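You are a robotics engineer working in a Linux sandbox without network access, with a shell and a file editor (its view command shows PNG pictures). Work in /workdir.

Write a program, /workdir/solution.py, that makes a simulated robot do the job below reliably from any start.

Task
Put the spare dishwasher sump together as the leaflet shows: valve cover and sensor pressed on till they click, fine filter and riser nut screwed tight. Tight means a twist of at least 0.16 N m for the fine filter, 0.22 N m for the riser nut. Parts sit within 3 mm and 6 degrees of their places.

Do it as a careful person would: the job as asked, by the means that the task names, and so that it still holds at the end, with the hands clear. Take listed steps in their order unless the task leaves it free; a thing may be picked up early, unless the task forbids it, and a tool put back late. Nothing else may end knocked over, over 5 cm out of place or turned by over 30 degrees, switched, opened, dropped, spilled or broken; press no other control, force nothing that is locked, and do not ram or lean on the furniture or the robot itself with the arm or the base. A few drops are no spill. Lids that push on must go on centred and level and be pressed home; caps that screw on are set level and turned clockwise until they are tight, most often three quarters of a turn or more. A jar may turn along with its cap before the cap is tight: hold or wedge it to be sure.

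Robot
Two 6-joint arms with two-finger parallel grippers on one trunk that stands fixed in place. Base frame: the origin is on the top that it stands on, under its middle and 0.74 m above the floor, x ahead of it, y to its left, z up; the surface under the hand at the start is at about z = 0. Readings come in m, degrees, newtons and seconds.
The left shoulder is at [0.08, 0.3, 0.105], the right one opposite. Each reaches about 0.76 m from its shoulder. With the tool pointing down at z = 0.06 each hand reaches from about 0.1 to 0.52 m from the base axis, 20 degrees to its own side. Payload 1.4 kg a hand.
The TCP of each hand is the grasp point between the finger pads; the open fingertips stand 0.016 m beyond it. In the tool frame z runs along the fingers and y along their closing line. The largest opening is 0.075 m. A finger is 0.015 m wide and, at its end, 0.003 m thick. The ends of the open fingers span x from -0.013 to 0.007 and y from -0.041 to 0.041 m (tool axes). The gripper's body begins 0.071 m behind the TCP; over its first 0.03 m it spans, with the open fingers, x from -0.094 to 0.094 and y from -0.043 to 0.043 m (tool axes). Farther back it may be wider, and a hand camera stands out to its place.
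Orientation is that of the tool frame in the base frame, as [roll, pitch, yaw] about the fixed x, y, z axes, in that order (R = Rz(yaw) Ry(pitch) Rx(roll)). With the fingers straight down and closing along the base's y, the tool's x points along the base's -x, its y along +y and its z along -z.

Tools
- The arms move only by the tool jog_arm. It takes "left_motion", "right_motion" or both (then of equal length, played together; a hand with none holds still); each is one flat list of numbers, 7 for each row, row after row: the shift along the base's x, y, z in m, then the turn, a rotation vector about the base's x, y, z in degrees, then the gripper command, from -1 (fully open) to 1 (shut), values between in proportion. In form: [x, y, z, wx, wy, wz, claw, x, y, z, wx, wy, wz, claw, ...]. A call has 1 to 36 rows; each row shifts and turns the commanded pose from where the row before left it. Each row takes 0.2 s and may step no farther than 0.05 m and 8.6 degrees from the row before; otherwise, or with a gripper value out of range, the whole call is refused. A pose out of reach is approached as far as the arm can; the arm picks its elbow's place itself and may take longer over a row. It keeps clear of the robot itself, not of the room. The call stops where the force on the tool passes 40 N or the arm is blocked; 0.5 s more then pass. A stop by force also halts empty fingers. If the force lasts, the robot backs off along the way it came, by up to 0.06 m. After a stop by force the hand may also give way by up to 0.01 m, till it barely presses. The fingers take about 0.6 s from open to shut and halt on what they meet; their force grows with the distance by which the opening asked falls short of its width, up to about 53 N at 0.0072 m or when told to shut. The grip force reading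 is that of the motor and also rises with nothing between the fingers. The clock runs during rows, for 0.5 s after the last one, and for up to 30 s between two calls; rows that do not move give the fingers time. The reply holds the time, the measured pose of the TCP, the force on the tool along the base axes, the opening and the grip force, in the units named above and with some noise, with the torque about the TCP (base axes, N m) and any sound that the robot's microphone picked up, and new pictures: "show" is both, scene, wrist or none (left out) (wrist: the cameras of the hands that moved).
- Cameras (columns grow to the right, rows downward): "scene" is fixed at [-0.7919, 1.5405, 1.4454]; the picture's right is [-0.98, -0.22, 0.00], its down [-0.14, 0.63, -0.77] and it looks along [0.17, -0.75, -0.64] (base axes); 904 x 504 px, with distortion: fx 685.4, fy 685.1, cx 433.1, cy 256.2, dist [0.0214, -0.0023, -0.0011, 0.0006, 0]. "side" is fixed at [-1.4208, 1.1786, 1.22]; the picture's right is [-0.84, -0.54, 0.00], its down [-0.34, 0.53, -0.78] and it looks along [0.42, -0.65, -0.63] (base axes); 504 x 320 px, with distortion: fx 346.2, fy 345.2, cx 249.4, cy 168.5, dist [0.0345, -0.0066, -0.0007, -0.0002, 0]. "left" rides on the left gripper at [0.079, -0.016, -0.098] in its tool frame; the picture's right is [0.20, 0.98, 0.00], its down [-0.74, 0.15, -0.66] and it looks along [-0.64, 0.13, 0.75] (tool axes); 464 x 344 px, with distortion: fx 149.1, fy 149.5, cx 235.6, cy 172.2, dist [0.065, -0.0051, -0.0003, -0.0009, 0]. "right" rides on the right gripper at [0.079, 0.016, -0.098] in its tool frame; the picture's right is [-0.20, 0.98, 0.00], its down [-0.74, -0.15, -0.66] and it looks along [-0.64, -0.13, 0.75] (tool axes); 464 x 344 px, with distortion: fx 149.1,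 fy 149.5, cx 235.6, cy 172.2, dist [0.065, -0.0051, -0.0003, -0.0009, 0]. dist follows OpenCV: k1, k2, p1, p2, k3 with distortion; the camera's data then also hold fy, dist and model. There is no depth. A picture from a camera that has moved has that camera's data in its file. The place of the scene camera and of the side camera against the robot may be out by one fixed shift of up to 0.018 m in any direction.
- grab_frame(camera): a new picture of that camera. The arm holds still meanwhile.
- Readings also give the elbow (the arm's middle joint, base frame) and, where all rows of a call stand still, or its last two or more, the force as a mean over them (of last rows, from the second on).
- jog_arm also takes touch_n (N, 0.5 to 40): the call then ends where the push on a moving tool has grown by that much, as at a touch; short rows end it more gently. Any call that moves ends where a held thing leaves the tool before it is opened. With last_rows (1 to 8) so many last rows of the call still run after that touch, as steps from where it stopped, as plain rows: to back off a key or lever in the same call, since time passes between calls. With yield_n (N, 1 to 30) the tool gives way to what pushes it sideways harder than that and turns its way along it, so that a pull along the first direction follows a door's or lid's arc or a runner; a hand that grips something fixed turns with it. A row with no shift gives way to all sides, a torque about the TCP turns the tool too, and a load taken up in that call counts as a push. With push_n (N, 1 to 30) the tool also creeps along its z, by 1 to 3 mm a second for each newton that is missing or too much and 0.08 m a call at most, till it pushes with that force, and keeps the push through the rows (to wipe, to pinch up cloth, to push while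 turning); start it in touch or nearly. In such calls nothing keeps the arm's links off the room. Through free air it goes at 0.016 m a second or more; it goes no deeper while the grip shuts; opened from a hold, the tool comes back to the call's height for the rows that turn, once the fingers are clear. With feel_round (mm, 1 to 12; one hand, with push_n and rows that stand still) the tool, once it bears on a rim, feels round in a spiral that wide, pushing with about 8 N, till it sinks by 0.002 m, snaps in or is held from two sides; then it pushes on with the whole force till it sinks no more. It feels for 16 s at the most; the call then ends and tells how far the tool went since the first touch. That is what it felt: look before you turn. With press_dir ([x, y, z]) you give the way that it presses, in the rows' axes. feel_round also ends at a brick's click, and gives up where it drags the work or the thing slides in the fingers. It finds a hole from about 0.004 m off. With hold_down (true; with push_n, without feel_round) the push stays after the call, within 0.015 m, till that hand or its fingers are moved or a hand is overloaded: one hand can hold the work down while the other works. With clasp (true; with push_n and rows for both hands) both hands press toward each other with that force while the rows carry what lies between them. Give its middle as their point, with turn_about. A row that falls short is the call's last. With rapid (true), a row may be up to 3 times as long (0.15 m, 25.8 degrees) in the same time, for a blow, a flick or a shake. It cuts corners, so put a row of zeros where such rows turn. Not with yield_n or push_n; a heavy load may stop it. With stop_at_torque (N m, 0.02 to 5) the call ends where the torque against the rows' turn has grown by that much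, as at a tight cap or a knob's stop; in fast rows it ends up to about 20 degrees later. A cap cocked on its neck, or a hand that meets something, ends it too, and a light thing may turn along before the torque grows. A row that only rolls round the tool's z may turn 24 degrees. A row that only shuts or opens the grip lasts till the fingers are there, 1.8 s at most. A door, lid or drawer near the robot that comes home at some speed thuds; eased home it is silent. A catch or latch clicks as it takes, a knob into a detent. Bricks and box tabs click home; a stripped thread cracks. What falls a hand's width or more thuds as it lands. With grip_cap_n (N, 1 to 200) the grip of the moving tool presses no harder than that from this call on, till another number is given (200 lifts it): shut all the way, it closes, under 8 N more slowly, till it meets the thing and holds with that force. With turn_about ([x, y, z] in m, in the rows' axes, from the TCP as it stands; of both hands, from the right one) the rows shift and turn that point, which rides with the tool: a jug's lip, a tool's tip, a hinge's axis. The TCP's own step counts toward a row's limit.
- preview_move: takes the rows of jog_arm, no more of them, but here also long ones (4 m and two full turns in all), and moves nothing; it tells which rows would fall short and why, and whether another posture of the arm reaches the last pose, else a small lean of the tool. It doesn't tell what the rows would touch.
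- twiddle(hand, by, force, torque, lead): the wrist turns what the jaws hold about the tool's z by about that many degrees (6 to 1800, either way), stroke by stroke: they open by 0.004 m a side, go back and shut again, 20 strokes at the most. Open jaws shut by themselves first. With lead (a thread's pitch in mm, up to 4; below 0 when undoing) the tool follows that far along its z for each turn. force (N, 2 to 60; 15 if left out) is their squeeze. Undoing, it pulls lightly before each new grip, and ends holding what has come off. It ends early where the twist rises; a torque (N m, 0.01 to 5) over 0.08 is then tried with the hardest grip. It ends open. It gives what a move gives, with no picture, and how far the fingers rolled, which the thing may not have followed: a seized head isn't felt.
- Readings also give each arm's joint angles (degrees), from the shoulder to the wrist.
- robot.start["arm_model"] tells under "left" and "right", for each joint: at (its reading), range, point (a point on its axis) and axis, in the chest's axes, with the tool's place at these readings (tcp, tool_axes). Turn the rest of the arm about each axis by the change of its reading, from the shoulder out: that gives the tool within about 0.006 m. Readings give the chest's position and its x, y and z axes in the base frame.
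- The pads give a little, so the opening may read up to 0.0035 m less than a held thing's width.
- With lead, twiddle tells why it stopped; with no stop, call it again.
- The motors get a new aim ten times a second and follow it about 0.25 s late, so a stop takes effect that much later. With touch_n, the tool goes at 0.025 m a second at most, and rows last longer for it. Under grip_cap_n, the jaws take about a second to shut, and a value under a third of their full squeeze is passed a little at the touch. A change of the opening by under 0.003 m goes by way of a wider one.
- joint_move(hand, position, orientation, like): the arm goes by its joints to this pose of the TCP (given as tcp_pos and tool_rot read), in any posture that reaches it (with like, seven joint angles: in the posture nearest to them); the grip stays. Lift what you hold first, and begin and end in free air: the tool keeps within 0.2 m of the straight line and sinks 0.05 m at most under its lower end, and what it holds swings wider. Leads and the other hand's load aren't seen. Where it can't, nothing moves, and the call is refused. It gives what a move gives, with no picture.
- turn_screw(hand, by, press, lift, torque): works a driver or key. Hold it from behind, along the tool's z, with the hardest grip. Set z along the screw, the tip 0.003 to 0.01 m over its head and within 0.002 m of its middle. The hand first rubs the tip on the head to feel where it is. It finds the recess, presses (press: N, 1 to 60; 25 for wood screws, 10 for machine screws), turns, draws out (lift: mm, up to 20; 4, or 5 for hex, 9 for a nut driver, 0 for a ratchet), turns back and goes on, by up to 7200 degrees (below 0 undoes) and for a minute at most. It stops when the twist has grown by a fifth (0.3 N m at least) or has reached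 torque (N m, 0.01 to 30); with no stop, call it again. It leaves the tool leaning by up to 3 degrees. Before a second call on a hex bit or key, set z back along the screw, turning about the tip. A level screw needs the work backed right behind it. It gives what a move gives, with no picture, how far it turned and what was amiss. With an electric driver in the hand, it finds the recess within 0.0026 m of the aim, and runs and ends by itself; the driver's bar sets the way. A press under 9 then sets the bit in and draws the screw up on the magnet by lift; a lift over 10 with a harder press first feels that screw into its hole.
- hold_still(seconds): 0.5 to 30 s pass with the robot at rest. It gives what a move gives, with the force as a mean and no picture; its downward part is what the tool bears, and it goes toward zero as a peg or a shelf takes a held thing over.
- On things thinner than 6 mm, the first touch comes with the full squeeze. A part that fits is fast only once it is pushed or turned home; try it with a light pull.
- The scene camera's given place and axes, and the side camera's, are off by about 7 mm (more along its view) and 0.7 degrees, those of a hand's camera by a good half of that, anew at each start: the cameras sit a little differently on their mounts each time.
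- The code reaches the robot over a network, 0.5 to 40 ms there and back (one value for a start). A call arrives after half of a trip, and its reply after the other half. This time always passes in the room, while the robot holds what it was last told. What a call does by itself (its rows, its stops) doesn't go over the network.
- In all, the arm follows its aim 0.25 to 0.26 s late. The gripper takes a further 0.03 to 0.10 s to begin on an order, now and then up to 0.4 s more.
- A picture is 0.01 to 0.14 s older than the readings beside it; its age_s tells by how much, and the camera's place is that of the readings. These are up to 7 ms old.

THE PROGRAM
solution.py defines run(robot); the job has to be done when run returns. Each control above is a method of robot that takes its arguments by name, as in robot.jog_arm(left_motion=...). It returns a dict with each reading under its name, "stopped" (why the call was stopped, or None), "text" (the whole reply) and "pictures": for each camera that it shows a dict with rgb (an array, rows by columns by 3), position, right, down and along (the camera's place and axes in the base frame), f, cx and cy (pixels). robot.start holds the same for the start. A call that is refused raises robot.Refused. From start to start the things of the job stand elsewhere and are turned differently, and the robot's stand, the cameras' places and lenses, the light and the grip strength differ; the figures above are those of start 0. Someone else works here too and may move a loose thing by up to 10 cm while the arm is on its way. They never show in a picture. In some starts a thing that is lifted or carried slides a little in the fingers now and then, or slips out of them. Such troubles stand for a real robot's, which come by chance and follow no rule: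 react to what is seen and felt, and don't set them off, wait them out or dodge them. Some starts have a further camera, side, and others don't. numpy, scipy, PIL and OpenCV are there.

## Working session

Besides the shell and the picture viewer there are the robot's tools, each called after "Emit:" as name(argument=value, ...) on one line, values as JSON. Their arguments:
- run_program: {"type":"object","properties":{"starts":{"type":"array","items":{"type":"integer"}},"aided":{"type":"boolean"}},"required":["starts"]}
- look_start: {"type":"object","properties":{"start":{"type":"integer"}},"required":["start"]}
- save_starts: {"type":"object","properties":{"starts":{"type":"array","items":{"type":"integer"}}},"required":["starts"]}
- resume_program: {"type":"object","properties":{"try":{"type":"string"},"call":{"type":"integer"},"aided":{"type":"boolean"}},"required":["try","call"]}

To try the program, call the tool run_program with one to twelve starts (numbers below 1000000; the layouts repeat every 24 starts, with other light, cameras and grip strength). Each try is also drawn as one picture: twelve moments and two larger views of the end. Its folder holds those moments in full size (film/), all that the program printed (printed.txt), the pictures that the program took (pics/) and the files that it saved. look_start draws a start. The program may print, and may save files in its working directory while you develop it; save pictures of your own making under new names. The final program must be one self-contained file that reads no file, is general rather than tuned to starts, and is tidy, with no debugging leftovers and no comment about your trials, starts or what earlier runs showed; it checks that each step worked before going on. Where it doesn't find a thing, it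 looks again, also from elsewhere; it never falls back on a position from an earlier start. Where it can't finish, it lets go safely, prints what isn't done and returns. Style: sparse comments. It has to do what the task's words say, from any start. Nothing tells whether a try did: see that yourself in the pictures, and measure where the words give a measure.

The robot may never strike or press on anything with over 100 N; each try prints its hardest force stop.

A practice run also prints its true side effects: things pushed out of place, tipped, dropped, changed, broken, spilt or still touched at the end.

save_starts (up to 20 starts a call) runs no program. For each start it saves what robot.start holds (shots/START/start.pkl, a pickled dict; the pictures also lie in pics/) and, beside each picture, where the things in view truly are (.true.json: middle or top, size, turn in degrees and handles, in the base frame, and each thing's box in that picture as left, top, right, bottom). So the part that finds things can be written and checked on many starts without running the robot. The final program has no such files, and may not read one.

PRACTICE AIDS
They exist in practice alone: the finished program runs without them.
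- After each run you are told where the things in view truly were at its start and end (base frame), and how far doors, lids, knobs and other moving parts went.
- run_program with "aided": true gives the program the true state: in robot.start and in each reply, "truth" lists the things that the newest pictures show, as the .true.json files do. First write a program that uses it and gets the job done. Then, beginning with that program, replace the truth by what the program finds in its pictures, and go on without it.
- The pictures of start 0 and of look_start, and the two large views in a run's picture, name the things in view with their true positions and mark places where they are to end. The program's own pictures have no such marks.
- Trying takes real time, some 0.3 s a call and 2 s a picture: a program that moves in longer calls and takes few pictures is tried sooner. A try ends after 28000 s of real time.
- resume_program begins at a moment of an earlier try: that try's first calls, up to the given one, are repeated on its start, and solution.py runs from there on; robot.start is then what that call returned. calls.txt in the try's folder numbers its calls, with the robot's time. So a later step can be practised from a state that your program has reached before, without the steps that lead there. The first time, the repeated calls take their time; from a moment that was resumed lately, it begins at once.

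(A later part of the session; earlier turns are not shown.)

```bash
cd /workdir && cat src/10_linkage.py src/40_robot.py
```

```text
class Linkage:
    """An arm's kinematics, and the errors that lie between its readings and its true pose."""

    JOINTS = [0, 1, 3, 4, 5, 6]
    # joint offsets, pose of the foot, sag of three joints, seat of the camera
    SPREAD = np.repeat([0.006, 0.06, 0.015, 0.015, 0.005, 0.005, 0.005, 0.006], [1, 5, 3, 2, 1, 3, 3, 3])

    def __init__(self, start, side):
        model, chest = start["arm_model"][side], np.array(start["chest position"])
        axes, points, zero, limits = (np.array(model[key], float)[self.JOINTS]
                                      for key in ("axis", "point", "at", "range"))
        self.side, self.sign = side, 1 if side == "left" else -1
        self.axes, self.points = unit(axes), points + chest
        self.zero, self.limits = rad(zero), rad(limits)
        self.tool = frame(model["tcp"] + chest, mended(np.transpose(model["tool_axes"])))
        self.foot = self.points[0] * [1, 1, 0]
        self.screws = np.zeros((6, 4, 4))
        self.screws[:, :3, :3] = skew(self.axes)
        self.screws[:, :3, 3] = cross(self.points, self.axes)
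        self.seat = inv(self.reading(start)) @ camera_pose(start["pictures"][side])
        self.errors = np.zeros(len(self.SPREAD))

    def reading(self, reply):
        turn = Rotation.from_euler("xyz", reply[self.side + "_tool_rot"], degrees=True)
        return frame(reply[self.side + "_tcp_pos"], turn.as_matrix())

    def angles(self, reply):
        near = rad(np.array(reply[self.side + "_joint angles"])[self.JOINTS])
        return self.solve(self.reading(reply), near, self.chain)[0]

    @property
    def mount(self):
        return nudged(self.seat, self.errors[15:])

    def chain(self, q, T=np.eye(4)):
        """The tool's pose as it is read, and a point and the axis of each joint."""
        T = np.broadcast_to(T, q.shape[:-1] + (4, 4))
        points, axes = [], []
        for j, S in enumerate(self.screws):
            points.append(T[..., :3, :3] @ self.points[j] + T[..., :3, 3])
            axes.append(T[..., :3, :3] @ self.axes[j])
            a = (q[..., j] - self.zero[j])[..., None, None]
            T = T @ (np.eye(4) + np.sin(a) * S + (1 - np.cos(a)) * (S @ S))
        return T @ self.tool, np.stack(points, -2), np.stack(axes, -2)

    def weight(self, q):
        """The torque that the arm's weight puts on the shoulder, elbow and wrist."""
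        T, points, axes = self.chain(q)
        middles = np.concatenate([(points[..., 1:4, :] + points[..., 2:5, :]) / 2,
                                  points[..., 5:, :] + 0.03 * T[..., None, :3, 2]], -2)
        pulls = np.outer([-13.7, -9.8, -4.4, -10.8], UP)
        return np.stack([(cross(middles[..., j:, :] - points[..., j + 1, None, :], pulls[j:])
                          * axes[..., j + 1, None, :]).sum((-1, -2)) for j in range(3)], -1)

    def true_chain(self, q):
        bent = q + self.errors[:6]
        bent[..., 1:4] += self.errors[12:15] * self.weight(q)
        return self.chain(bent, frame(self.foot) @ twist(self.errors[6:12]) @ frame(-self.foot))

    def true(self, q):
        return self.true_chain(q)[0]

    def solve(self, goal, near=None, chain=None):
        """The joint readings at which the tool truly has these poses, and whether there are any."""
        if near is None:
            wrist = goal[..., :3, :] @ [-0.044, 0, -0.165, 1] - self.foot
            bearing = np.arctan2(wrist[..., 1], wrist[..., 0])
            near = np.tile(rad([0.0, 20, 80, 70, 90, 0]), bearing.shape + (1,))
            near[..., 0] = bearing * np.sign(self.axes[0, 2])
            near[..., 5] = wrap(hand_yaw(goal) - bearing) * np.sign(self.axes[5, 2])
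        q = np.broadcast_to(near, goal.shape[:-2] + (6,)).copy()
        for _ in range(16):
            T, points, axes = (chain or self.true_chain)(q)
            miss = offset(T, goal) * [1, 1, 1, 0.2, 0.2, 0.2]
            if np.abs(miss).max() < 1e-6:
                break
            J = np.concatenate([cross(axes, T[..., None, :3, 3] - points), 0.2 * axes], -1)
            step = np.linalg.solve(J @ J.swapaxes(-1, -2) + 1e-5 * np.eye(6), J @ miss[..., None])[..., 0]
            q += step / np.maximum(1, np.abs(step).max(-1, keepdims=True) / 0.4)
        return q, norm(miss, axis=-1) < 1e-4

    def reach(self, goal, near=None):
        """Like solve, but the tool leans outward as far as the wrist's limit asks."""
        goal = goal.copy()
        for _ in range(8):
            near, found = self.solve(goal, near)
            excess = np.clip(near[..., 3:4] - self.limits[3, 1] + rad(3), 0, 0.4)
            if excess.max() < 0.005:
                break
            lean = Rotation.from_rotvec(-0.6 * excess * self.chain(near)[2][..., 3, :])
            goal[..., :3, :3] = lean.as_matrix() @ goal[..., :3, :3]
        return near, found & (self.slack(near) > rad(1.5))

    def slack(self, q):
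        return np.minimum(q - self.limits[:, 0], self.limits[:, 1] - q).min(-1)

    def sensitivity(self, q):
        """How the camera's pose changes with each of the errors."""
        T, points, axes = self.true_chain(q)
        eye, zero, R = carry(T, self.mount[:3, 3]), np.zeros((3, 3)), T[:3, :3]
        joints = np.c_[cross(axes, eye - points), axes].T
        foot = np.block([[np.eye(3), -skew(eye - self.foot)], [zero, np.eye(3)]])
        return np.c_[joints, foot, joints[:, 1:4] * self.weight(q), np.block([[R, zero], [zero, R]])]

    def body(self, q, width, load=None):
        """Balls that cover the links, the hand and what it holds: their middles and radii."""
        T, points, axes = self.true_chain(q)
        shares = np.linspace(0, 1, 5)[:, None]
        links = [points[..., j, None, :] * (1 - shares) + points[..., j + 1, None, :] * shares for j in (1, 2)]
        links.append(points[..., 4:5, :] + 0.02 * self.sign * axes[..., 4:5, :])
        hand = [(x, y, -0.08, 0.022) for x in (-0.08, -0.044, -0.008) for y in (-0.04, 0, 0.04)]
        hand += [(-0.044, 0, z, 0.038) for z in (-0.115, -0.15, -0.19)]
        hand += [(*self.seat[:3, 3] + [0.005, 0, -0.006], 0.03), (0.03, 0, -0.117, 0.018)]
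        hand += [(*p, 0.006 * (cut[0] < -0.055)) for cut in FINGER for way in (-1, 1) for p in finger_cut(cut, width, way, 3 + (cut[0] < -0.01))]
        hand += [(*p, 0.002) for cut in (FINGER[2:-1] + FINGER[3:]) / 2 for way in (-1, 1) for p in finger_cut(cut, width, way, 1)]
        hand = np.array(hand if load is None else hand + list(load))
        return np.concatenate(links + [carry(T, hand[:, :3])], -2), np.r_[[0.048] * 11, hand[:, 3]]
OPEN = 0.075
CRUISE = 0.135
CLUTTER = Solid((-100, 1000), (-1000, 1000), (0, 68))
DETOURS = np.random.default_rng(0).normal(0, [0.25, 0.3, 0.3, 0.3, 0.15, 0.7], (40, 6)) * np.linspace(0, 1.3, 40)[:, None]


class Arm(Linkage):
    def __init__(self, start, side):
        super().__init__(start, side)
        self.opening, self.held, self.load, self.stance = OPEN, None, None, None
        self.note(start)

    def note(self, reply):
        self.q, self.width = self.angles(reply), reply[self.side + "_grip_width"]
        self.force = np.array(reply[self.side + "_contact_force"])
        self.torque = np.array(reply[self.side + "_wrist_torque"])

    @property
    def pose(self):
        return self.true(self.q)

    def line(self, goal, q=None):
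        """Joint angles along the straight way to this pose."""
        q = self.q if q is None else q
        start = self.true(q)
        way = offset(start, goal)
        path = [q]
        for share in np.linspace(0, 1, 2 + int(max(norm(way[:3]) / 0.012, norm(way[3:]) / 0.15)))[1:]:
            q, found = self.reach(nudged(start, share * way), q)
            if not found:
                break
            path.append(q)

    def pace(self, path, speed):
        """How many rows it takes up to each point of the path."""
        poses = self.chain(path)[0]
        steps = offset(poses[:-1], poses[1:])
        effort = np.maximum(norm(steps[:, :3], axis=1) / (0.2 * speed), norm(steps[:, 3:], axis=1) / rad(7.5))
        return np.r_[0, np.cumsum(effort + 1e-6)]

    def rows(self, path, speed, count=None):
        path = np.vstack([self.q, path])
        pace = self.pace(path, speed)
        count = count or int(pace[-1]) + 1
        steps = np.minimum(1, 0.3 + 0.35 * np.minimum(np.arange(count + 2), np.arange(count + 2)[::-1]))
        steps = steps if count > 2 else np.ones(count)
        at = np.r_[0, np.cumsum(steps)] * pace[-1] / steps.sum()
        return self.steps(np.transpose([np.interp(at, pace, joint) for joint in path.T]))

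    def steps(self, path):
        """One row from each of these postures to the next."""
        poses = self.chain(path)[0]
        moves = offset(poses[:-1], poses[1:])
        return np.c_[moves[:, :3], deg(moves[:, 3:]), np.full(len(moves), 1 - 2 * self.opening / OPEN)]

    def still(self, count=1):
        return np.tile([0, 0, 0, 0, 0, 0, 1 - 2 * self.opening / OPEN], (count, 1))


class Rig:
    """The two arms: moves that keep clear of what is known to stand about, and pictures."""

    def __init__(self, robot):
        self.robot, self.reply, self.heard, self.aim, self.setbacks = robot, robot.start, "", None, []
        self.arms = [Arm(robot.start, side) for side in ("left", "right")]
        self.furniture = [drum(45, (0, 900))] + [Solid((20, 100), (-105, 105), (0, 8)).at(frame(arm.foot * [0, 1, 0]))
                                                 for arm in self.arms]

    def other(self, arm):
        return self.arms[arm is self.arms[0]]

    def jog(self, motions, **options):
        for first in range(0, max(map(len, motions.values())), 36):
            calls = {arm.side + "_motion": rows[first:first + 36].ravel().tolist() for arm, rows in motions.items()}
            self.reply = self.robot.jog_arm(**calls, **options)
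            self.heard += self.reply.get("heard") or ""
            for arm in self.arms:
                arm.note(self.reply)
            if self.reply["stopped"] and not options: note('STOP', self.reply["stopped"])
            if "would meet" in self.reply["text"]:
                raise NoWay("an arm would have met the robot itself")
            if "left the tool" in self.reply["text"]:
                raise Trouble("it has slipped out of the fingers")
            if self.reply["stopped"]:
                break
        return self.reply["stopped"]

    def follow(self, arm, path, speed=0.2, **options):
        return self.jog({arm: arm.rows(path, speed)}, **options)

    def glide(self, arm, goal, speed=0.06, **options):
        return self.follow(arm, arm.line(goal), speed, **options)

    def wiggle(self, arm, offsets, **options):
        """Takes the tool through these offsets from where it is, a row each."""
        poses = np.array([arm.pose] + [nudged(arm.pose, x) for x in offsets])
        return self.jog({arm: arm.steps(arm.solve(poses, arm.q)[0])}, **options)

    def settle(self, arm, goal):
        """Edges the tool on until the soft joints have brought it to the goal."""
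        for _ in range(4):
            miss = offset(arm.pose, goal)
            if norm(miss[:2]) < 0.0007 and abs(miss[2]) < 0.001 and norm(miss[3:]) < 0.01 or arm.force[2] > 4:
                break
            self.glide(arm, goal)

    def lower(self, arm, goal):
        """Takes the tool down to the goal or onto what it meets; the joints' friction alone does not end it."""
        for _ in range(4):
            height = arm.pose[2, 3]
            if not self.glide(arm, goal, touch_n=7) or height - arm.pose[2, 3] < 0.0008:
                break
        return offset(goal, arm.pose)[2]

    def rise(self, arm, height):
        return self.glide(arm, backed(arm.pose, height), 0.08)

    def spread(self, arm, opening):
        arm.opening = min(opening, OPEN)
        self.jog({arm: arm.still(2)})

    def squeeze(self, arm, force):
        arm.opening = 0.0
        self.jog({arm: arm.still(2)}, grip_cap_n=force)

    def snap(self, *arms):
        self.jog({arm: arm.still() for arm in arms}, show="wrist")
        return [View(arm, self.arms, self.reply) for arm in arms]

    def obstacles(self):
        return self.furniture

    def gaps(self, arm, q, solids, width=None, load=None):
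        """How far each bit of the arm stays from these solids, and from the robot's own bases and links."""
        middles, radii = arm.body(q, arm.width if width is None else width, load)
        hand = middles[..., 10:, :]
        bases = [drum(68, (0, 150)).at(frame(a.foot)) for a in self.arms]
        own = norm(hand[..., :15, None, :] - middles[..., None, :5, :], axis=-1).min(-1) - radii[10:25] - 0.04
        return np.concatenate([gap(solids + bases, hand) - radii[10:], own,
                               gap(solids + [drum(78, (0, 900))], middles[..., 2:10, :]) - radii[2:10]], -1)

    def room(self, arm, q, solids):
        other = self.other(arm)
        (middles, radii), (balls, sizes) = arm.body(q, arm.width), other.body(other.q, other.width)
        apart = norm(middles[..., :25, None, :] - balls[:25], axis=-1) - radii[:25, None] - sizes[:25] - 0.01
        return np.minimum(self.gaps(arm, q, solids, load=arm.load).min(-1), apart.min((-1, -2)))

    def route(self, arm, goal):
        """Joint angles from here to the goal: straight if that is free, else up, across and down."""
        straight, solids = np.linspace(arm.q, goal, 12), self.obstacles()
        room = self.room(arm, straight, solids)
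        if np.abs(goal - arm.q).max() < 0.12 and room.min() > min(0.01, room[0], room[-1]) - 0.001:
            return straight
        best, enough = (-1, None), np.clip(min(room[0], room[-1]) - 0.002, 0.006, 0.012)
        fading = np.clip(np.linspace(1.2, -4, 28), 0, 1)
        heights = 0, CRUISE - 0.03, CRUISE, CRUISE + 0.03, CRUISE + 0.07
        for bends, height in [*product([DETOURS[:1]], heights), *product([DETOURS], heights[2:])]:
            up, down = (arm.line(frame(UP * max(0, height - T[2, 3])) @ T, q) for q in (arm.q, goal) for T in [arm.true(q)])
            vias = np.clip((up[-1] + down[-1]) / 2 + bends, *(arm.limits + rad([3, -3])).T)
            across = np.hstack([np.linspace(a, b, 14, axis=1) for a, b in ((up[-1], vias), (vias, down[-1]))])
            room, over = self.room(arm, across, solids), self.gaps(arm, across, [CLUTTER], load=arm.load).min(-1)
            room = (room + np.maximum(0.004 - room[0, [0, -1]], 0) @ [fading, fading[::-1]]).min(1)
            merit = np.minimum(room, 0.015) + 0.3 * np.minimum(over, 0.012).mean(1) - 0.003 * norm(bends, axis=1)
            i = np.argmax(merit - 2 * (room < 0.002))
            if room[i] >= 0.002 and merit[i] > best[0]:
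                best = merit[i], np.vstack([up, across[i], down[::-1]])
            if min(room[i], over[i].min()) > enough:
                return np.vstack([up, across[i], down[::-1]])
        if best[1] is None:
            raise NoWay(f"the {arm.side} arm finds no free way")
        return best[1]

    def travel(self, arm, goal):
        if self.follow(arm, self.route(arm, goal), 0.2 if arm.load is None else 0.13):
            raise Trouble(f"the {arm.side} arm met something on its way")

    def park(self, arm):
        spots = np.array([hand_pose(arm.foot + [0.17 * np.cos(a), 0.17 * np.sin(a), 0.2], a, 0.4)
                          for a in arm.sign * rad([30, 15, 0, -15, -30])])
        q, found = arm.reach(spots)
        goal = q[np.argmax(np.minimum(self.room(arm, q, self.obstacles()), 0.03) - ~found)]
        if np.abs(goal - arm.q).max() > 0.05:
            self.travel(arm, goal)

    def claim(self, arm, goal):
        """Takes the arm there, after the other has made way."""
        self.aim = arm, arm.true(goal)
        self.park(self.other(arm))
        self.travel(arm, goal)

    def viewpoints(self, point, count=2, height=0.125, screens=()):
        """Free postures from which the point shows well, from sides as different as can be."""
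        options = []
        for arm in self.arms:
            goals = np.array([hand_pose((*point[:2] + ahead * np.array([np.cos(yaw), np.sin(yaw)]), height), yaw)
                              for yaw in rad(np.arange(0, 360, 20)) for ahead in (0.05, 0.0, -0.06, -0.13)])
            q, found = arm.reach(goals)
            found &= self.gaps(arm, q, self.obstacles(), OPEN).min(-1) > 0.016
            for angles, camera in zip(q[found], arm.true(q[found]) @ arm.mount):
                sight = point - camera[:3, 3]
                x, y, z = sight @ camera[:3, :3]
                if z > 0 and abs(x) < z and -0.9 * z < y < -0.15 * z:
                    blocked = hidden(screens, point[None], camera[:3, 3], 0.003)[0]
                    options.append([norm(sight) + 0.1 * norm(camera[:2, 2]) + 0.2 * blocked, unit(sight), arm, angles])
        chosen = []
        while options and len(chosen) < count:
            options.sort(key=lambda option: -option[0])
            _, sight, arm, angles = options.pop()
            chosen.append((arm, angles))
            for option in options:
                option[0] += 0.1 * max(0, 1 - norm(option[1] - sight) / 0.6)
        return chosen
```

```bash
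cd /workdir && cat src/50_scene.py src/60_handling.py
```

```text
# Poses of the left hand (place, yaw, pitch, roll) that show the bench and bend every joint; the right one mirrors them.
SURVEY = [((0.3, 0.21, 0.135), -20, 0, 0), ((0.31, 0.2, 0.135), 70, 0, 0), ((0.22, 0.19, 0.15), 55, 0, 0),
          ((0.21, 0.225, 0.13), -10, 0, -28), ((0.25, 0.17, 0.17), -35, 28, 0), ((0.2, 0.2, 0.125), -35, 0, 28),
          ((0.18, 0.15, 0.105), -55, 0, 0), ((0.22, 0.19, 0.15), -135, 0, 0), ((0.3, 0.2, 0.135), -110, -25, 0)]
TABLE = Solid((-2000, 2000), (-2000, 2000), (-100, 0))
ON_TABLE = [0.004, 0.004, 0.0007, 0.003, 0.003, 0.03]


class Scene(Rig):
    """What stands where on the bench, as the hand cameras have seen it."""

    def __init__(self, robot):
        super().__init__(robot)
        self.parts = parts()
        self.seal, self.plate = self.parts[0], self.parts[4]
        self.sump, self.walls, self.cloths, self.trays = None, [], [], {}
        self.views = [View(arm, self.arms, robot.start) for arm in self.arms]

    def things(self, *but):
        solids = [] if self.sump is None else SUMP.at(self.sump)
        for shape, pose in [*self.trays.items()] + [(p.shape, p.pose) for p in self.parts if p not in but]:
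            solids += [] if pose is None else shape.at(pose)
        return solids

    def obstacles(self, *but):
        return self.furniture + self.walls + self.cloths + self.things(*but) + [TABLE]

    def screens(self, point, *but):
        return nearby(self.things(*but) + self.cloths, point, 0.15)

    def tour(self, stops):
        """Takes a picture from each of these postures that can be reached."""
        views = []
        for arm in self.arms[::-1]:
            postures = [q for owner, q in stops if owner is arm]
            while postures:
                q = postures.pop(int(np.argmin([np.abs(q - arm.q).max() for q in postures])))
                with suppress(NoWay):
                    self.claim(arm, q)
                    views += self.snap(arm)
        return views

    def sweep(self):
        x, y = self.sump[:2, 3]
        places = (-0.16, -0.36), (0.06, -0.33), (-0.15, -0.15), (0.08, -0.15), (0, 0), (-0.1, 0.25), (0.06, 0.25)
        return self.tour([stop for dx, dy in places for stop in self.viewpoints(np.array([x + dx, y + dy, 0.01]))])

    def survey(self):
        for (x, y, z), yaw, pitch, roll in SURVEY:
            goals = {a: hand_pose((x, a.sign * y, z), *rad([a.sign * yaw, pitch, a.sign * roll])) for a in self.arms}
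            paths = {arm: np.linspace(arm.q, arm.reach(goal)[0], 20) for arm, goal in goals.items()}
            count = max(int(arm.pace(path, 0.2)[-1]) + 1 for arm, path in paths.items())
            if self.jog({arm: arm.rows(path, 0.2, count) for arm, path in paths.items()}):
                raise Trouble("an arm met something while looking round")
            self.views += self.snap(*self.arms)
        calibrate(self.arms, self.views, True)
        self.sump = fit(SUMP, search(SUMP, self.views), self.views[4:], ON_TABLE).pose
        self.walls = [walls(self.views, self.things())]
        self.views += self.sweep()
        calibrate(self.arms, self.views, False)
        self.chart(self.views)
        if any(part.pose is None for part in self.parts):
            self.take_stock(self.sweep())

    def chart(self, views):
        """Places everything that these views show."""
        self.sump = fit(SUMP, self.sump, closest(views, self.sump[:3, 3] + 0.05 * UP, count=10), ON_TABLE).pose
        self.trays = {shape: tray(views, paint) for paint, shape in TRAYS}
        self.walls, self.cloths = [walls(views, self.things())], [cloth(views, paint) for paint in CLOTHS.values()]
        self.take_stock(views)

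    def take_stock(self, views):
        """Looks in these views for the loose parts that are missing, or no longer where they were."""
        for part in sorted(self.parts, key=lambda part: -part.shape.radius):
            if not part.done and (part.pose is None or self.gone(part, views)):
                self.spot(part, views)
                if part.pose is not None and self.gone(part, views):
                    part.pose = None

    def gone(self, part, views):
        """Whether the last of these views that shows the part's place well shows nothing of it there."""
        screens, skin = self.screens(part.middle, part), carry(part.pose, part.shape.skin)
        clear = [view for view in views if norm(view.eye - part.middle) < 0.35 and view.shows(skin, screens).mean() > 0.7]
        return bool(clear) and part is not self.plate and painted(part, part.pose, clear[-1:], screens) < 0.1

    def find_sump(self):
        """Looks where the sump is now; what is fitted goes with it."""
        fitted = [part for part in self.parts if part.done]
        screens = [solid for part in fitted for solid in part.shape.at(part.pose)]
        views = self.tour(self.viewpoints(self.sump[:3, 3] + 0.05 * UP, height=0.14))
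        seen = fit(SUMP, self.sump, views, ON_TABLE, screens=screens)
        if seen.share < 0.5:
            views += self.sweep()
            pose = search(SUMP, views)
            pose = flat(pose[:3, 3], heading(self.sump) + wrap(heading(pose) - heading(self.sump), np.pi))
            seen = fit(SUMP, pose, closest(views, pose[:3, 3] + 0.05 * UP, count=10), ON_TABLE)
        note('find_sump', round(seen.share, 2), 1000 * offset(self.sump, seen.pose))
        for part in fitted:
            part.pose = seen.pose @ inv(self.sump) @ part.pose
        self.sump = seen.pose

    def find(self, part, point):
        """Looks for the part round this point, then all over the bench."""
        part.pose, place = None, carry(self.sump @ part.home, UP * part.shape.height / 2)
        views = self.tour(self.viewpoints(point, 3, screens=self.screens(point)))
        self.take_stock(views)
        if part.pose is None and part is not self.plate and norm((point - place)[:2]) < 0.05:
            with suppress(Trouble):
                self.perch(part, closest(views, place, count=1), 0.72)
        if any(other.pose is None for other in self.parts):
            self.take_stock(views + self.sweep())
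        note('find', part.name, None if part.pose is None else (1000 * part.middle, part.tilt))
        if part.pose is None:
            raise Trouble(f"the {part.name} is nowhere to be seen")

    def sump_in(self, views, screens=()):
        """Where the sump is as the hand that took these views sees it."""
        screens = [*screens] + [solid for part in self.parts if part.pose is not None for solid in part.shape.at(part.pose)]
        seen = fit(SUMP, self.sump, views, ON_TABLE, (4, 2, 1.5), screens)
        note('sump', round(seen.share, 2), 1000 * offset(self.sump, seen.pose))
        if seen.share < 0.4:
            raise Trouble("the sump is not where it was")
        return seen.pose

    def perch(self, part, views, least=0.45):
        """Sets how high and how level the part sits at its place."""
        sump = self.sump_in(views)
        home, screens = sump @ part.home, self.screens(sump[:3, 3], part)
        fits = [fit(part.shape, frame(UP * z) @ home, views, [0.0007, 0.0007, 0.002] + [0.015 + 4 * z] * 3, (4, 2, 1.5), screens)
                for z in np.arange(0, part.entry - part.home[2, 3], 0.003)[:11]]
        seen = max(fits, key=lambda seen: seen.share - 10 * seen.pose[2, 3])
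        note('place', part.name, round(seen.share, 2), 1000 * offset(home, seen.pose), tru(self, part.name),
             part is self.plate or round(painted(part, seen.pose, views, screens), 2))
        if seen.share < least or part is not self.plate and painted(part, seen.pose, views, screens) < 0.45:
            raise Trouble("it is not at its place")
        part.pose = self.sump @ inv(sump) @ seen.pose

    def floor(self, P):
        """The height of what a thing at these points would rest on."""
        heights = [0 * P[..., 0]]
        for shape, pose in [*self.trays.items(), (SUMP, self.sump), (self.plate.shape, self.plate.pose)]:
            if pose is not None:
                base = shape.solids[0].at(pose)
                heights.append(base.top * (base.gap(P * [1, 1, 0] + UP * base.pose[2, 3]) < 0.0005))
        return np.max(heights, 0)

    def rested(self, part, pose):
        """The pose put flat on the table or tray, if it is nearly so."""
        lowest = carry(pose, part.shape.skin)[:, 2].min()
        floor, tilt = self.floor(pose[:3, 3]), np.arccos(np.clip(pose[2, 2], -1, 1))
        if abs(wrap(tilt, np.pi)) < 0.15 and part is not self.plate:
            pose = nudged(pose, np.r_[0, 0, 0, cross(pose[:3, 2], UP) * np.sign(pose[2, 2])])
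            lowest = carry(pose, part.shape.skin)[:, 2].min()
        return frame(UP * (floor - lowest)) @ pose if lowest < floor + 0.0035 and part is not self.plate else pose

    def spot(self, part, views):
        """Sets the part's pose from these views, or to None."""
        part.pose, best = None, 0.45
        if part is self.plate:
            for pose in (search(part.shape, views, height) for height in (0.016, 0.072)):
                screens = self.screens(pose[:3, 3])
                found = fit(part.shape, pose, closest(views, pose[:3, 3] + 0.02 * UP, screens, 8),
                            [0.005, 0.005, 0.006, 0.06, 0.06, 0.04], (6, 4, 2, 1.5), screens)
                if found.share > 0.55:
                    part.pose = found.pose
                    break
            return
        grid, known = lattice(*BENCH, 0.003), self.walls + [drum(60, (0, 900)), Solid((-900, 0), (-900, 900), (0, 900))]
        grid[..., 2] = self.floor(grid)
        known += [heap for paint, heap in zip(CLOTHS, self.cloths) if paint is part.paint]
        if part.paint[0] == PLAIN[0]:
            known += self.things() + [Solid((-62, 62), (-92, 92), (0, 200)).at(self.sump)]
            known += [Solid((-200, 60), (-60, 60), (0, 200)).at(frame(arm.foot)) for arm in self.arms]
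            known += [] if self.plate.pose is None else [Solid((-57, 57), (-87, 87), (-30, 90)).at(self.plate.pose)]
        leaning = (25, 55) + (125, 155) * (INVERTED in part.rests)
        for lift, leeway, tilts, doubt in ((0, 0.001, part.rests, 0), (0.01, 0.005, part.rests, 0.04),
                                           (0.006, 0.006, leaning, 0.08), (0.025, 0.006, part.rests, 0.1)):
            for point in blobs(part, views, grid + UP * lift, known)[:2 if tilts is leaning else 4]:
                screens = self.screens(point, part)
                near = closest(views, point + UP * part.shape.height, screens)
                found = stance(part, point, near, screens, leeway, tilts)
                free = gap(known, carry(found.pose, UP * part.shape.height / 2)) > 0.004
                note('spot', part.name, lift, 1000 * point, round(found.share, 2), round(painted(part, found.pose, near, screens), 2), found.pose[2, 2])
                if found.share - doubt > best and free and painted(part, found.pose, near, screens) > 0.35:
                    part.pose, best = self.rested(part, found.pose), found.share - doubt
                if best > 0.52:
                    return
Way = namedtuple("Way", "cost arm hold hand q opening")
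HOVER, PLAY = 0.032, 0.012
RIGHTING = np.r_[-57:-44:3, 45:58:3]


class Handler(Scene):
    """Plans grasps and moves parts about."""

    def ways(self, part, poses, holds, lift=HOVER, extra=0.0, opening=None):
        """For each arm and hold, the easiest way to have the part in one of these poses."""
        hands = poses[:, None] @ holds
        solids = nearby([s for s in self.obstacles(part) if s not in self.cloths], poses[0, :3, 3], 0.3)
        ways, opening = [], min(OPEN, opening or part.width + PLAY)
        for arm in self.arms:
            q, found = arm.solve(hands)
            found &= arm.slack(q) > rad(3)
            cost = np.full(found.shape, np.inf)
            if found.any():
                above, reached = arm.reach(frame(UP * lift) @ hands[found], q[found])
                gaps = self.gaps(arm, np.array([q[found], above]), solids, opening).min(0)
                soft = self.gaps(arm, q[found], self.cloths, opening)
                lean = norm(offset(arm.true(above), hands[found])[:, 3:], axis=1)
                strain = np.exp(-arm.slack(q[found]) / 0.1) + 8 * lean + 2 * (1 + hands[found][:, 2, 2])
                crowding = 0.05 * (np.exp(-gaps / 0.005) + np.exp(-np.maximum(soft, -0.012) / 0.008)).sum(1)
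                for failed in (pose for owner, pose in self.setbacks if owner is arm):
                    apart = offset(failed, arm.true(above))
                    strain += (norm(apart[:, :3], axis=1) < 0.02) * (0.3 + (norm(apart[:, 3:], axis=1) < 0.4))
                cost[found] = np.where(reached & (gaps.min(1) > 0.0003) & (lean < 0.25), strain + crowding, np.inf)
            cost += np.reshape(extra, (-1, 1))
            ways += [Way(cost[i, j], arm, holds[j], hands[i, j], q[i, j], opening) for j, i in enumerate(cost.argmin(0))]
        return ways

    def homeward(self, part):
        """The holds with which the part can be put in its place, and the ways to do so."""
        holds = part.holds(range(-35, 36, 7) if isinstance(part.shape, Ball) else [0])
        homes = part.spins(self.sump @ part.home) @ part.drop
        return holds, self.ways(part, homes, holds, part.entry + 0.008 - homes[0, 2, 3])

    def clearings(self, part, near):
        """Level spots with room for the part and a hand, the handiest for both arms first."""
        if part is self.plate:
            return [pose[:3, 3] + UP * 0.014 for pose in self.trays.values() if pose is not None][::-1]
        points = lattice((0.12, -0.5), (0.42, 0.5), 0.02, 0.007).reshape(-1, 3)
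        standing = [solid for solid in self.obstacles(part) if isinstance(solid, Heap) or solid.top > 0.005]
        room = gap(standing, points) - part.shape.radius
        reach = np.max([norm(points - arm.foot, axis=1) for arm in self.arms], 0)
        merit = np.minimum(room, 0.04) - 0.5 * np.maximum(reach - 0.37, 0) - 0.02 * norm(points - near, axis=1)
        spots = []
        for i in np.argsort(-merit):
            if room[i] > 0.015 and len(spots) < 8 and all(norm(points[i] - spot) > 0.04 for spot in spots):
                spots.append(np.r_[points[i, :2], self.floor(points[i])])
        return spots

    def stopover(self, part, rest, tilts, onward):
        """Ways to pick the part and to set it down, resting thus, where the onward step is easy."""
        holds, options = part.holds(tilts), []
        picks = self.ways(part, part.spins(part.pose), holds)
        leans = range(-18, 19, 3) if abs(part.tilt - rest) > 40 else [0]
        for spot in self.clearings(part, part.middle) if min(pick.cost for pick in picks) < np.inf else []:
            poses, extra = [], []
            for yaw, tilt in product(rad(range(0, 360, 15)), {rest, -rest}):
                if yaw == 0 or part.folds <= 2 or rest == LYING:
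                    cost = onward(part.laid(spot, yaw, tipped(tilt)))
                poses += [part.laid(spot, yaw, tipped(tilt + lean)) for lean in leans]
                extra += [cost + 0.3 * abs(lean) for lean in leans]
            pair = cheapest(picks, self.ways(part, np.array(poses), holds, extra=extra))
            options += [pair] * bool(price(pair) < np.inf)
            if len(options) > 2:
                break
        return min(options, key=price, default=None)

    def plan(self, part):
        """Ways to pick the part and to put it down, and whether that is at its place or a stopover."""
        holds, homes = self.homeward(part)

        def direct(pose):
            return cheapest(self.ways(part, part.spins(pose), holds), homes)

        def righting(pose):
            return min(way.cost for way in self.ways(part, part.spins(pose), part.holds(RIGHTING)))

        if part.tilt < 40:
            if price(direct(part.pose)) < np.inf:
                return *direct(part.pose), True
            pair = self.stopover(part, UPRIGHT, range(-35, 36, 7), lambda pose: price(direct(pose)))
        elif part.tilt < 140:
            pair = (self.stopover(part, UPRIGHT, RIGHTING, lambda pose: price(direct(pose)))
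                    or self.stopover(part, LYING, np.r_[-126:-53:12, 54:127:12], righting))
        else:
            pair = self.stopover(part, LYING, RIGHTING + 90 * np.sign(RIGHTING), righting)
        return pair and (*pair, False)

    def pick(self, part, way, slide=np.zeros(3)):
        """Takes the part this way, coming in and going out by the slide; tells whether it was still there."""
        arm, part.pose = way.arm, way.hand @ inv(way.hold)
        arm.opening = way.opening
        self.claim(arm, arm.reach(frame(slide + UP * HOVER) @ way.hand, way.q)[0])
        seen = fit(part.shape, part.pose, self.snap(arm), [0.004, 0.004, 0.0003, 0.002, 0.002, 0.03],
                   (6, 3, 1.5), self.screens(part.middle, part))
        note('hover', part.name, round(seen.share, 2), 1000 * offset(part.pose, seen.pose))
        if seen.share > 0.35:
            part.pose = seen.pose
        elif norm(part.middle - part.unseen_at) > 0.005:
            part.unseen_at = part.middle
            self.find(part, part.middle)
            return False
        hand = part.pose @ way.hold
        self.glide(arm, frame(slide) @ backed(hand, 0.014))
        self.settle(arm, frame(slide) @ backed(hand, 0.014))
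        self.lower(arm, frame(slide) @ hand)
        note('down', 1000 * offset(arm.pose, hand))
        if offset(hand, arm.pose)[2] < 0.007 and slide.any():
            self.glide(arm, hand, 0.025)
        self.settle(arm, hand)
        if offset(hand, arm.pose)[2] > 0.005:
            raise Trouble("the fingers came down on something")
        self.grasp(arm, part.squeeze)
        note('grip', arm.width, self.reply[arm.side + '_grip_force'], 1000 * offset(arm.pose, hand))
        if norm(offset(hand, arm.pose)[:2]) > 0.007:
            raise Trouble("the fingers caught something else")
        held = inv(arm.pose) @ part.pose
        held[1, 3] -= (held @ way.hold)[1, 3]
        arm.stance = part.pose[:3, :3]
        self.take(arm, part, held)
        if slide.any() and self.glide(arm, frame(slide + UP * 0.003) @ hand, 0.03) or self.rise(arm, HOVER):
            raise Trouble("it did not come along")
        return True

    def grasp(self, arm, force):
        opening = arm.opening
        self.squeeze(arm, force)
        if not max(0.003, opening - PLAY - 0.007) < arm.width < opening - 0.002:
            raise Trouble("the fingers missed it")

    def take(self, arm, part, held):
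        part.pose, arm.held = None, held
        arm.load = np.c_[carry(held, part.shape.skin), 0 * part.shape.skin[:, 0]]

    def inspect(self, arm, part, views):
        """Notes how the part sits in the fingers, in which it may have slid down; tells whether it shows there."""
        fits = [fit(part.shape, frame(-UP * slide) @ arm.pose @ arm.held, views, [0.0015, 0.001, 0.001, 0.04, 0.06, 0.03],
                    (4, 2, 1.5), about=arm.pose @ frame(UP * (TIP - part.depth))) for slide in (0, 0.003, 0.006, 0.009)]
        seen = max(fits, key=lambda seen: seen.odds + 7 * (seen is fits[0]))
        note('inhand', round(seen.share, 2), 1000 * offset(arm.held, inv(arm.pose) @ seen.pose), arm.width, slid(self, arm, part, seen.pose))
        if arm.width < 0.4 * part.width:
            raise Trouble("it has slipped out of the fingers")
        if seen.share > 0.3:
            self.take(arm, part, inv(arm.pose) @ seen.pose)
        return seen.share > 0.3

    def release(self, arm, part):
        part.pose, arm.held, arm.load = arm.pose @ arm.held, None, None
        self.spread(arm, arm.width + 0.009)

    def set_down(self, part, way):
        arm, pose = way.arm, way.hand @ inv(way.hold)
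        self.claim(arm, arm.reach(frame(UP * HOVER) @ way.hand, way.q)[0])
        self.inspect(arm, part, self.snap(arm))
        hand = pose @ inv(arm.held)
        if self.gaps(arm, arm.solve(hand, way.q)[0], [TABLE]).min() < 0:
            hand = frame((pose - way.hand @ arm.held)[:3, 3]) @ way.hand
        self.glide(arm, frame(UP * 0.012) @ hand)
        early = self.lower(arm, frame(-UP * 0.0015) @ hand) > 0.004
        note('setdown', 1000 * offset(hand, arm.pose), part.name, tru(self, part.name))
        self.release(arm, part)
        self.rise(arm, HOVER)
        if part.tilt < 3 and arm.stance[2, 2] > 0.99 and not early:
            part.pose = self.rested(part, part.pose)
        else:
            self.find(part, part.middle)

    def lay_aside(self, arm, part):
        """Sets the held part down as it lay before, wherever there is room for it."""
        for spot in self.clearings(part, arm.pose[:3, 3]):
            yaws, lifts = np.transpose(list(product(rad(range(0, 360, 15)), (0, 0.003, 0.008))))
            poses = np.array([part.laid(spot + UP * lift, yaw, arm.stance) for yaw, lift in zip(yaws, lifts)])
            way = self.ways(part, poses, inv(arm.held)[None], HOVER, 2000 * lifts, arm.width + PLAY)[self.arms.index(arm)]
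            if way.cost < np.inf:
                return self.set_down(part, way)
        raise Trouble(f"there is no room to set the {part.name} down")

    def covered(self, part):
        """Whether a cloth may hang over the part."""
        rim = carry(part.pose, part.shape.skin) * [1, 1, 0] + UP * (part.pose @ part.grip)[2, 3]
        return part is not self.plate and gap(self.cloths, rim).min() < 0.003

    def extract(self, part):
        """Takes the part out of a tight spot by any grip that fits, and lays it aside."""
        skin, covered, options = carry(part.pose, part.shape.skin), self.covered(part), []
        levels = [max(skin[:, 2].min() + 0.0025, part.middle[2] - 0.004)]
        if part.tilt < 20 and part.shape.height > 0.03 or part.tilt > 25 and part is self.seal:
            levels.append(skin[:, 2].max() - 0.009)
        for yaw, play, level in product(heading(part.pose) + rad(range(0, 360, 15)), (0.005, 0.011), levels):
            (ahead, side, _), gripped = rot(UP * yaw).T, skin[skin[:, 2] > level]
            width, before, after = (np.ptp(gripped @ rot(UP * (yaw + turn))[:, 1]) for turn in (0, -0.1, 0.1))
            if width + play > OPEN:
                continue
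            tip = (gripped @ ahead).mean() * ahead + ((gripped @ side).max() - width / 2) * side + UP * (level + 0.004)
            holds = inv(part.pose) @ [hand_pose(tip, yaw, pitch) @ frame(UP * (0.004 - TIP)) for pitch in rad([0, -20, 20])]
            extra = 0.003 / play + max(0, 4 * (abs(after - before) + 2 * width - before - after) / width)
            ends = self.ways(part, part.pose[None], holds, extra=extra, opening=width + play)
            if not covered:
                options += [(way.cost, way, np.zeros(3)) for way in ends]
            for slide in np.outer([-0.03, -0.018, 0.018, 0.03] * bool(covered), ahead):
                gain = (gap(self.cloths, skin + slide) - gap(self.cloths, skin)).mean() / norm(slide)
                if gain > 0.3 and gap(self.things(part), skin + slide + UP * 0.002).min() > 0.001:
                    starts = self.ways(part, (frame(slide) @ part.pose)[None], holds, opening=width + play)
                    options += [(end.cost + 2 * start.cost - 4 * gain, end, slide) for start, end in zip(starts, ends)]
        cost, way, slide = min(options, key=lambda option: option[0], default=(np.inf, None, None))
        if cost == np.inf:
            raise Trouble("no hand can take it from where it lies")
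        note('extract', cost, way.opening, deg(hand_yaw(way.hand)), slide * 1000)
        if self.pick(part, way, slide):
            self.lay_aside(way.arm, part)


def price(pair):
    return pair[0].cost + pair[1].cost


def cheapest(picks, puts):
    return min(zip(picks, puts), key=price)
```

```bash
cd /workdir && cat src/70_job.py exp_common.py exp_run.py
```

```text
PITCH = 0.003
RAISED = np.eye(6)[2]


class Job(Handler):
    """Puts the parts in their places and makes them fast."""

    def peck(self, arm, rim):
        """Dips the held part at this pose on a rim, and round it, till it goes in."""
        hand = rim @ inv(arm.held)
        self.glide(arm, frame(UP * 0.004) @ hand)
        self.settle(arm, frame(UP * 0.004) @ hand)
        depth = offset(arm.pose, hand)[2] - 0.005
        moves = np.outer([0.4 * depth, 0.75 * depth, depth], RAISED)
        spiral = [0.0003 * np.sqrt(k) * np.array([np.cos(2.4 * k), np.sin(2.4 * k), 0, 0, 0, 0]) for k in range(45)]
        for here, there in zip(spiral, spiral[1:]):
            self.wiggle(arm, moves)
            miss = offset(arm.pose @ arm.held, rim)
            note('peck', 1000 * miss, arm.force)
            deeper = 0.003 * (0.0008 < miss[2] < 0.0028)
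            if deeper:
                self.wiggle(arm, [-deeper * RAISED])
                note('more', 1000 * offset(arm.pose @ arm.held, rim), arm.force)
            if offset(arm.pose @ arm.held, rim)[2] > 0.0028:
                return
            aside = 0.7 * (miss + here) * (1 - RAISED) + there - here
            moves = aside + np.outer(deeper + np.array([0.006, 0.01, 0.01, 0.006, 0.003, 0]), RAISED)
        raise Trouble("it does not go in")

    def put_in(self, part, way):
        arm, goal = way.arm, inv(self.sump) @ way.hand @ inv(way.hold)

        def at(height, sump):
            return sump @ frame(UP * (height - goal[2, 3])) @ goal

        # the plate would hide the sump from right over it
        aside = frame(-0.07 * (part is self.plate) * self.sump[:3, 0])
        self.claim(arm, arm.reach(aside @ at(part.entry + 0.008, self.sump) @ inv(arm.held), way.q)[0])
        views = self.snap(arm)
        if not self.inspect(arm, part, views):
            raise Trouble("it has shifted in the fingers")
        sump = self.sump_in(views, part.shape.at(arm.pose @ arm.held))
        if part is self.plate:
            self.glide(arm, at(part.entry + 0.008, sump) @ inv(arm.held))
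        for rim in part.rims:
            self.peck(arm, at(rim, sump))
        hand = sump @ goal @ inv(arm.held)
        draw = (sump @ goal)[:3, :3] @ part.draw * [1, 1, 0]
        if not part.clicks:
            self.settle(arm, frame(UP * 0.007 - 0.4 * draw) @ hand)
            self.lower(arm, frame(-UP * 0.001 - 0.4 * draw) @ hand)
            note('in', 1000 * offset(hand, arm.pose), arm.force)
        if draw.any():
            drawn = frame(-UP * 0.0005 + draw) @ hand
            self.glide(arm, drawn)
            note('draw', 1000 * offset(hand, arm.pose), arm.force)
            self.wiggle(arm, [offset(drawn, arm.pose) * [0.7, 0.7, 0, 0, 0, 0]])
        self.release(arm, part)
        self.rise(arm, 0.03)
        self.perch(part, self.snap(arm))

    def press(self, part, force):
        """Presses the part with the fingertips, and tells whether they got down to where its top belongs."""
        ring = part is self.seal
        homes, width = part.spins(self.sump @ part.home), 0.024 if ring else part.width / 3
        tips, rise = hand_pose(UP * (part.shape.height + TIP)), part.pose[2, 3] - homes[0, 2, 3] + 0.008 + 0.005 * ring
        askew = 20 * ring * np.abs(homes[:, :3, 0] @ part.pose[:3, 2])
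        way = min(self.ways(part, homes, tips[None], rise, askew, width), key=lambda way: way.cost)
        arm, above = way.arm, frame(UP * rise) @ way.hand
        if way.cost == np.inf:
            raise Trouble(f"no hand can press the {part.name}")
        arm.opening = width
        self.claim(arm, arm.reach(above, way.q)[0])
        self.settle(arm, above)
        home = self.lower(arm, way.hand) < 0.003
        if force:
            self.jog({arm: arm.still(5)}, push_n=force)
        note('press', 1000 * offset(way.hand, arm.pose), arm.force, self.heard)
        self.glide(arm, frame(UP * 0.025) @ above)
        self.perch(part, self.snap(arm))
        return home

    def arc(self, part):
        """The arm, and the longest clockwise row of postures, that can turn the part in its place."""
        holds = np.array([flat((0, 0, 0), -yaw) for yaw in rad(np.arange(0, 360, 10))]) @ part.holds([0])[0]
        ways, runs = self.ways(part, (self.sump @ part.home)[None], holds), []
        for ring in (ways[:len(holds)], ways[len(holds):]):
            for first in range(len(ring)):
                run = []
                for way in (ring + ring)[first:first + 13]:
                    if way.cost > 3 or run and np.abs(way.q - run[-1].q).max() > 0.6:
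                        break
                    run.append(way)
                runs.append(run)
        return max(runs, key=lambda run: len(run) - sum(way.cost for way in run) / 4)

    def screw(self, part):
        """Turns the part clockwise, stroke by stroke, till a fresh grip meets the torque at once."""
        arc = self.arc(part)
        if len(arc) < 4:
            raise Trouble(f"no hand can turn the {part.name}")
        arm, hands, path = arc[0].arm, np.array([way.hand for way in arc]), np.array([way.q for way in arc])
        level, total, firm = self.lack(part)[2], 0.0, False
        arm.opening = part.width + PLAY
        self.claim(arm, arm.reach(frame(UP * (level + 0.022)) @ hands[0], path[0])[0])
        while total < 6:
            start = frame(UP * (max(level - 0.002, 0) + 0.002)) @ hands
            path = arm.solve(start, path)[0]
            if total == 0 and self.lower(arm, start[0]) > 0.005:
                raise Trouble("the fingers do not get round it")
            self.settle(arm, start[0])
            self.grasp(arm, 60)
            rows = arm.rows(path, 0.2, int(2.5 * len(path)) - 2)
            rows[:, 2] -= 0.002 / len(rows)
            w = arm.width
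            stop = self.jog({arm: rows}, stop_at_torque=part.torque + 0.08) or ""
            turned = wrap(hand_yaw(hands[0]) - hand_yaw(arm.pose)) / (2 * np.pi)
            note('stroke', w, round(360 * turned), 1000 * offset(start[0], arm.pose)[:3], arm.force, 100 * arm.torque, stop[:40], self.heard)
            self.spread(arm, part.width + PLAY)
            level, total = level - PITCH * turned, total + max(turned, 0.1)
            if "torque" in stop and firm and turned < 0.06:
                break
            firm = "torque" in stop
            self.follow(arm, path[int(np.argmin(np.abs(path - arm.q).max(1)))::-1])
        self.rise(arm, 0.03)
        self.perch(part, self.snap(arm))
        return total < 6

    def lack(self, part):
        """How far the part is shifted, raised and tilted from its place."""
        place = inv(self.sump @ part.home) @ part.pose
        return np.r_[place[:3, 3], np.arccos(np.clip(place[2, 2], -1, 1))]

    def seated(self, part):
        x, y, rise, tilt = self.lack(part)
        level = tilt < 33 * part.leeway or isinstance(part.shape, Ball)
        return np.hypot(x, y) < 0.0028 and -0.003 < rise < part.leeway and level

    def engaged(self, part):
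        x, y, rise, tilt = self.lack(part)
        highest = part.entry - part.home[2, 3] - 0.002
        return np.hypot(x, y) < 0.008 and -0.004 < rise < highest and tilt < (0.13 if part.torque else 0.6)

    def fasten(self, part):
        """Makes the part fast in its place, and tells whether it now sits as it should."""
        if part.torque:
            return self.screw(part) and self.seated(part)
        if part.clicks:
            for force in (12, 17, 24):
                self.press(part, force)
                if "snap" in self.heard or not self.engaged(part):
                    break
        elif part is self.seal:
            return any(self.engaged(part) and self.press(part, 0) and self.seated(part) for _ in range(3))
        return self.seated(part)

    def advance(self, part):
        """Takes the next step with the part, and tells whether it is fitted."""
        if self.seated(part) or self.engaged(part):
            if self.fasten(part):
                return True
            if part.torque:
                raise Trouble("it does not screw home")
        plan, self.heard = None if self.covered(part) else self.plan(part), ""
        if plan is None:
            self.extract(part)
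        elif self.pick(part, plan[0]):
            _, put, final = plan
            self.inspect(put.arm, part, self.snap(put.arm))
            (self.put_in if final else self.set_down)(part, put)
        return False

    def let_go(self, part):
        """Empties both hands and lifts them; tells where the part was last."""
        point = self.sump[:3, 3] if part.pose is None else part.middle
        for arm in self.arms:
            if arm.held is not None:
                self.jog({arm: arm.still(4)})
                point = arm.pose[:3, 3]
                if arm.width > 0.002:
                    self.lay_aside(arm, part)
                    return None
                arm.held = arm.load = None
            if arm.opening == 0:
                self.spread(arm, arm.width + 0.009)
        return point

    def recover(self, part):
        point = self.let_go(part)
        self.find_sump()
        if point is not None:
            self.find(part, point)

    def install(self, part):
        troubles, astray = 0, part.pose is None
        for _ in range(20):
            try:
                if astray:
                    self.recover(part)
                astray, part.done = False, self.advance(part)
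            except Trouble as trouble:
                print(f"{part.name}: {trouble}")
                note('TROUBLE', part.name, trouble)
                troubles, astray = troubles + 1, True
                self.setbacks.append(self.aim)
            if part.done:
                return
            if troubles > 5:
                break
        self.let_go(part)
        raise Trouble(f"the {part.name} could not be fitted")


def run(robot):
    job = Job(robot)
    try:
        job.survey()
        for part in job.parts:
            job.install(part)
    except (Trouble, robot.Refused) as trouble:
        print(f"Stopped: {trouble}")
    for arm in job.arms:
        try:
            job.park(arm)
        except (Trouble, robot.Refused) as trouble:
            print(f"The {arm.side} arm is not parked: {trouble}")
    left = [part.name for part in job.parts if not part.done]
    print("Not done: " + ", ".join(left) if left else "The sump is assembled.")
import pickle,io,os,traceback,time
np.set_printoptions(precision=1,suppress=True,linewidth=170)
SPY=[None]
def note(*a):
    s=SPY[0]; line=' '.join([str(s.base+len(s.log)-1)]+[('%.4g'%x if isinstance(x,float) else str(x)) for x in a]); s.notes.append(line)
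class Spy:
    """records every call and reply"""
    def __init__(s,robot): s._r=robot; s.start=robot.start; s.Refused=robot.Refused; s.log=[robot.start]; s.calls=[None]; s.notes=[]; s.base=0; SPY[0]=s
    def __getattr__(s,name):
        def call(**k):
            r=getattr(s._r,name)(**k); s.log.append(r); s.calls.append((name,k)); [note('STOP',l) for l in r['text'].split('\n') if 'leant' in l]; return r
        return call
    def save(s):
        pickle.dump(s.log,open('log.pkl','wb')); pickle.dump(s.calls,open('calls.pkl','wb')); open('base.txt','w').write(str(s.base)); open('notes.txt','w').write('\n'.join(s.notes)+'\n')
def keep(S):
    d=dict(S.__dict__); d['views']=[]; d['reply']=None; n=SPY[0].base+len(SPY[0].log)-1
    d['arms']=[a.__dict__ for a in S.arms]; d['parts']=[{k:v for k,v in p.__dict__.items() if k in ('pose','done')} for p in S.parts]; d.pop('plate'); d.pop('seal')
    for k in ('walls','cloths'): d[k]=[h.__dict__ for h in d[k]]
    d['trays']=list(S.trays.values()); d.pop('furniture'); d.pop('aim'); d.pop('setbacks'); d.pop('robot'); d.pop('survey',0); d.pop('install',0)
    pickle.dump(d,open('state_%d.pkl'%n,'wb')); note('KEEP')
def back(cls,robot,path):
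    d=pickle.load(open(path,'rb')); S=cls.__new__(cls); S.__dict__.update(d); S.robot=robot; S.setbacks=[]; S.aim=None
    def make(c,x): o=c.__new__(c); o.__dict__.update(x); return o
    S.arms=[make(Arm,{'stance':np.eye(3),**x}) for x in d['arms']]; S.parts=parts(); S.plate=S.parts[4]; S.seal=S.parts[0]
    for p,x in zip(S.parts,d['parts']): p.__dict__.update(x)
    S.walls,S.cloths=[[make(Heap,x) for x in d[k]] for k in ('walls','cloths')]; S.trays={t:T for (p,t),T in zip(TRAYS,d['trays'])}
    S.furniture=[drum(45,(0,900))]+[Solid((20,100),(-105,105),(0,8)).at(frame(a.foot*[0,1,0])) for a in S.arms]
    if robot is not None:
        robot.base=int(path.split('_')[-1][:-4]); S.reply=robot.start
        for a in S.arms: a.note(robot.start)
    return S
def sound(S): return S.reply.get('heard')

def tru(S,name):
    for t in S.reply.get('truth',[]):
        if t['name']==name: return {k:t[k] for k in t if k in ('centre','top','tilt','turn','size')}
def extra(S): return [l for l in S.reply['text'].split('\n') if not l.startswith(('left_','right_','t:','chest','truth'))][:6]
def slid(S,arm,part,pose):
    for t in S.reply.get('truth',[]):
        if t['name']==part.name: return (1000*(np.array(t['centre'])-carry(pose,UP*part.shape.height/2))).round(1),t['tilt']
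_run,_advance,_recover,_Job=run,Job.advance,Job.recover,Job
def _adv(S,part):
    keep(S); return _advance(S,part)
def _rec(S,part):
    keep(S); return _recover(S,part)
Job.advance,Job.recover=_adv,_rec
RESUME=None
def run(robot):
    global Job
    robot=Spy(robot); t0=time.time()
    try:
        if robot.start['t']>1:
            def miss(f):
                q=[a['q'] for a in pickle.load(open(f,'rb'))['arms']]; return sum(abs(rad(np.array(robot.start[s+'_joint angles'])[Linkage.JOINTS])-x).sum() for s,x in zip(('left','right'),q))
            S=back(_Job,robot,min(RESUME,key=miss)); S.survey=lambda: None; inst=S.install; S.install=lambda p: p.done or inst(p); Job=lambda r: S
        _run(robot)
    except Exception: print(traceback.format_exc())
    finally: note('END',round(time.time()-t0),round(time.process_time())); robot.save()
```

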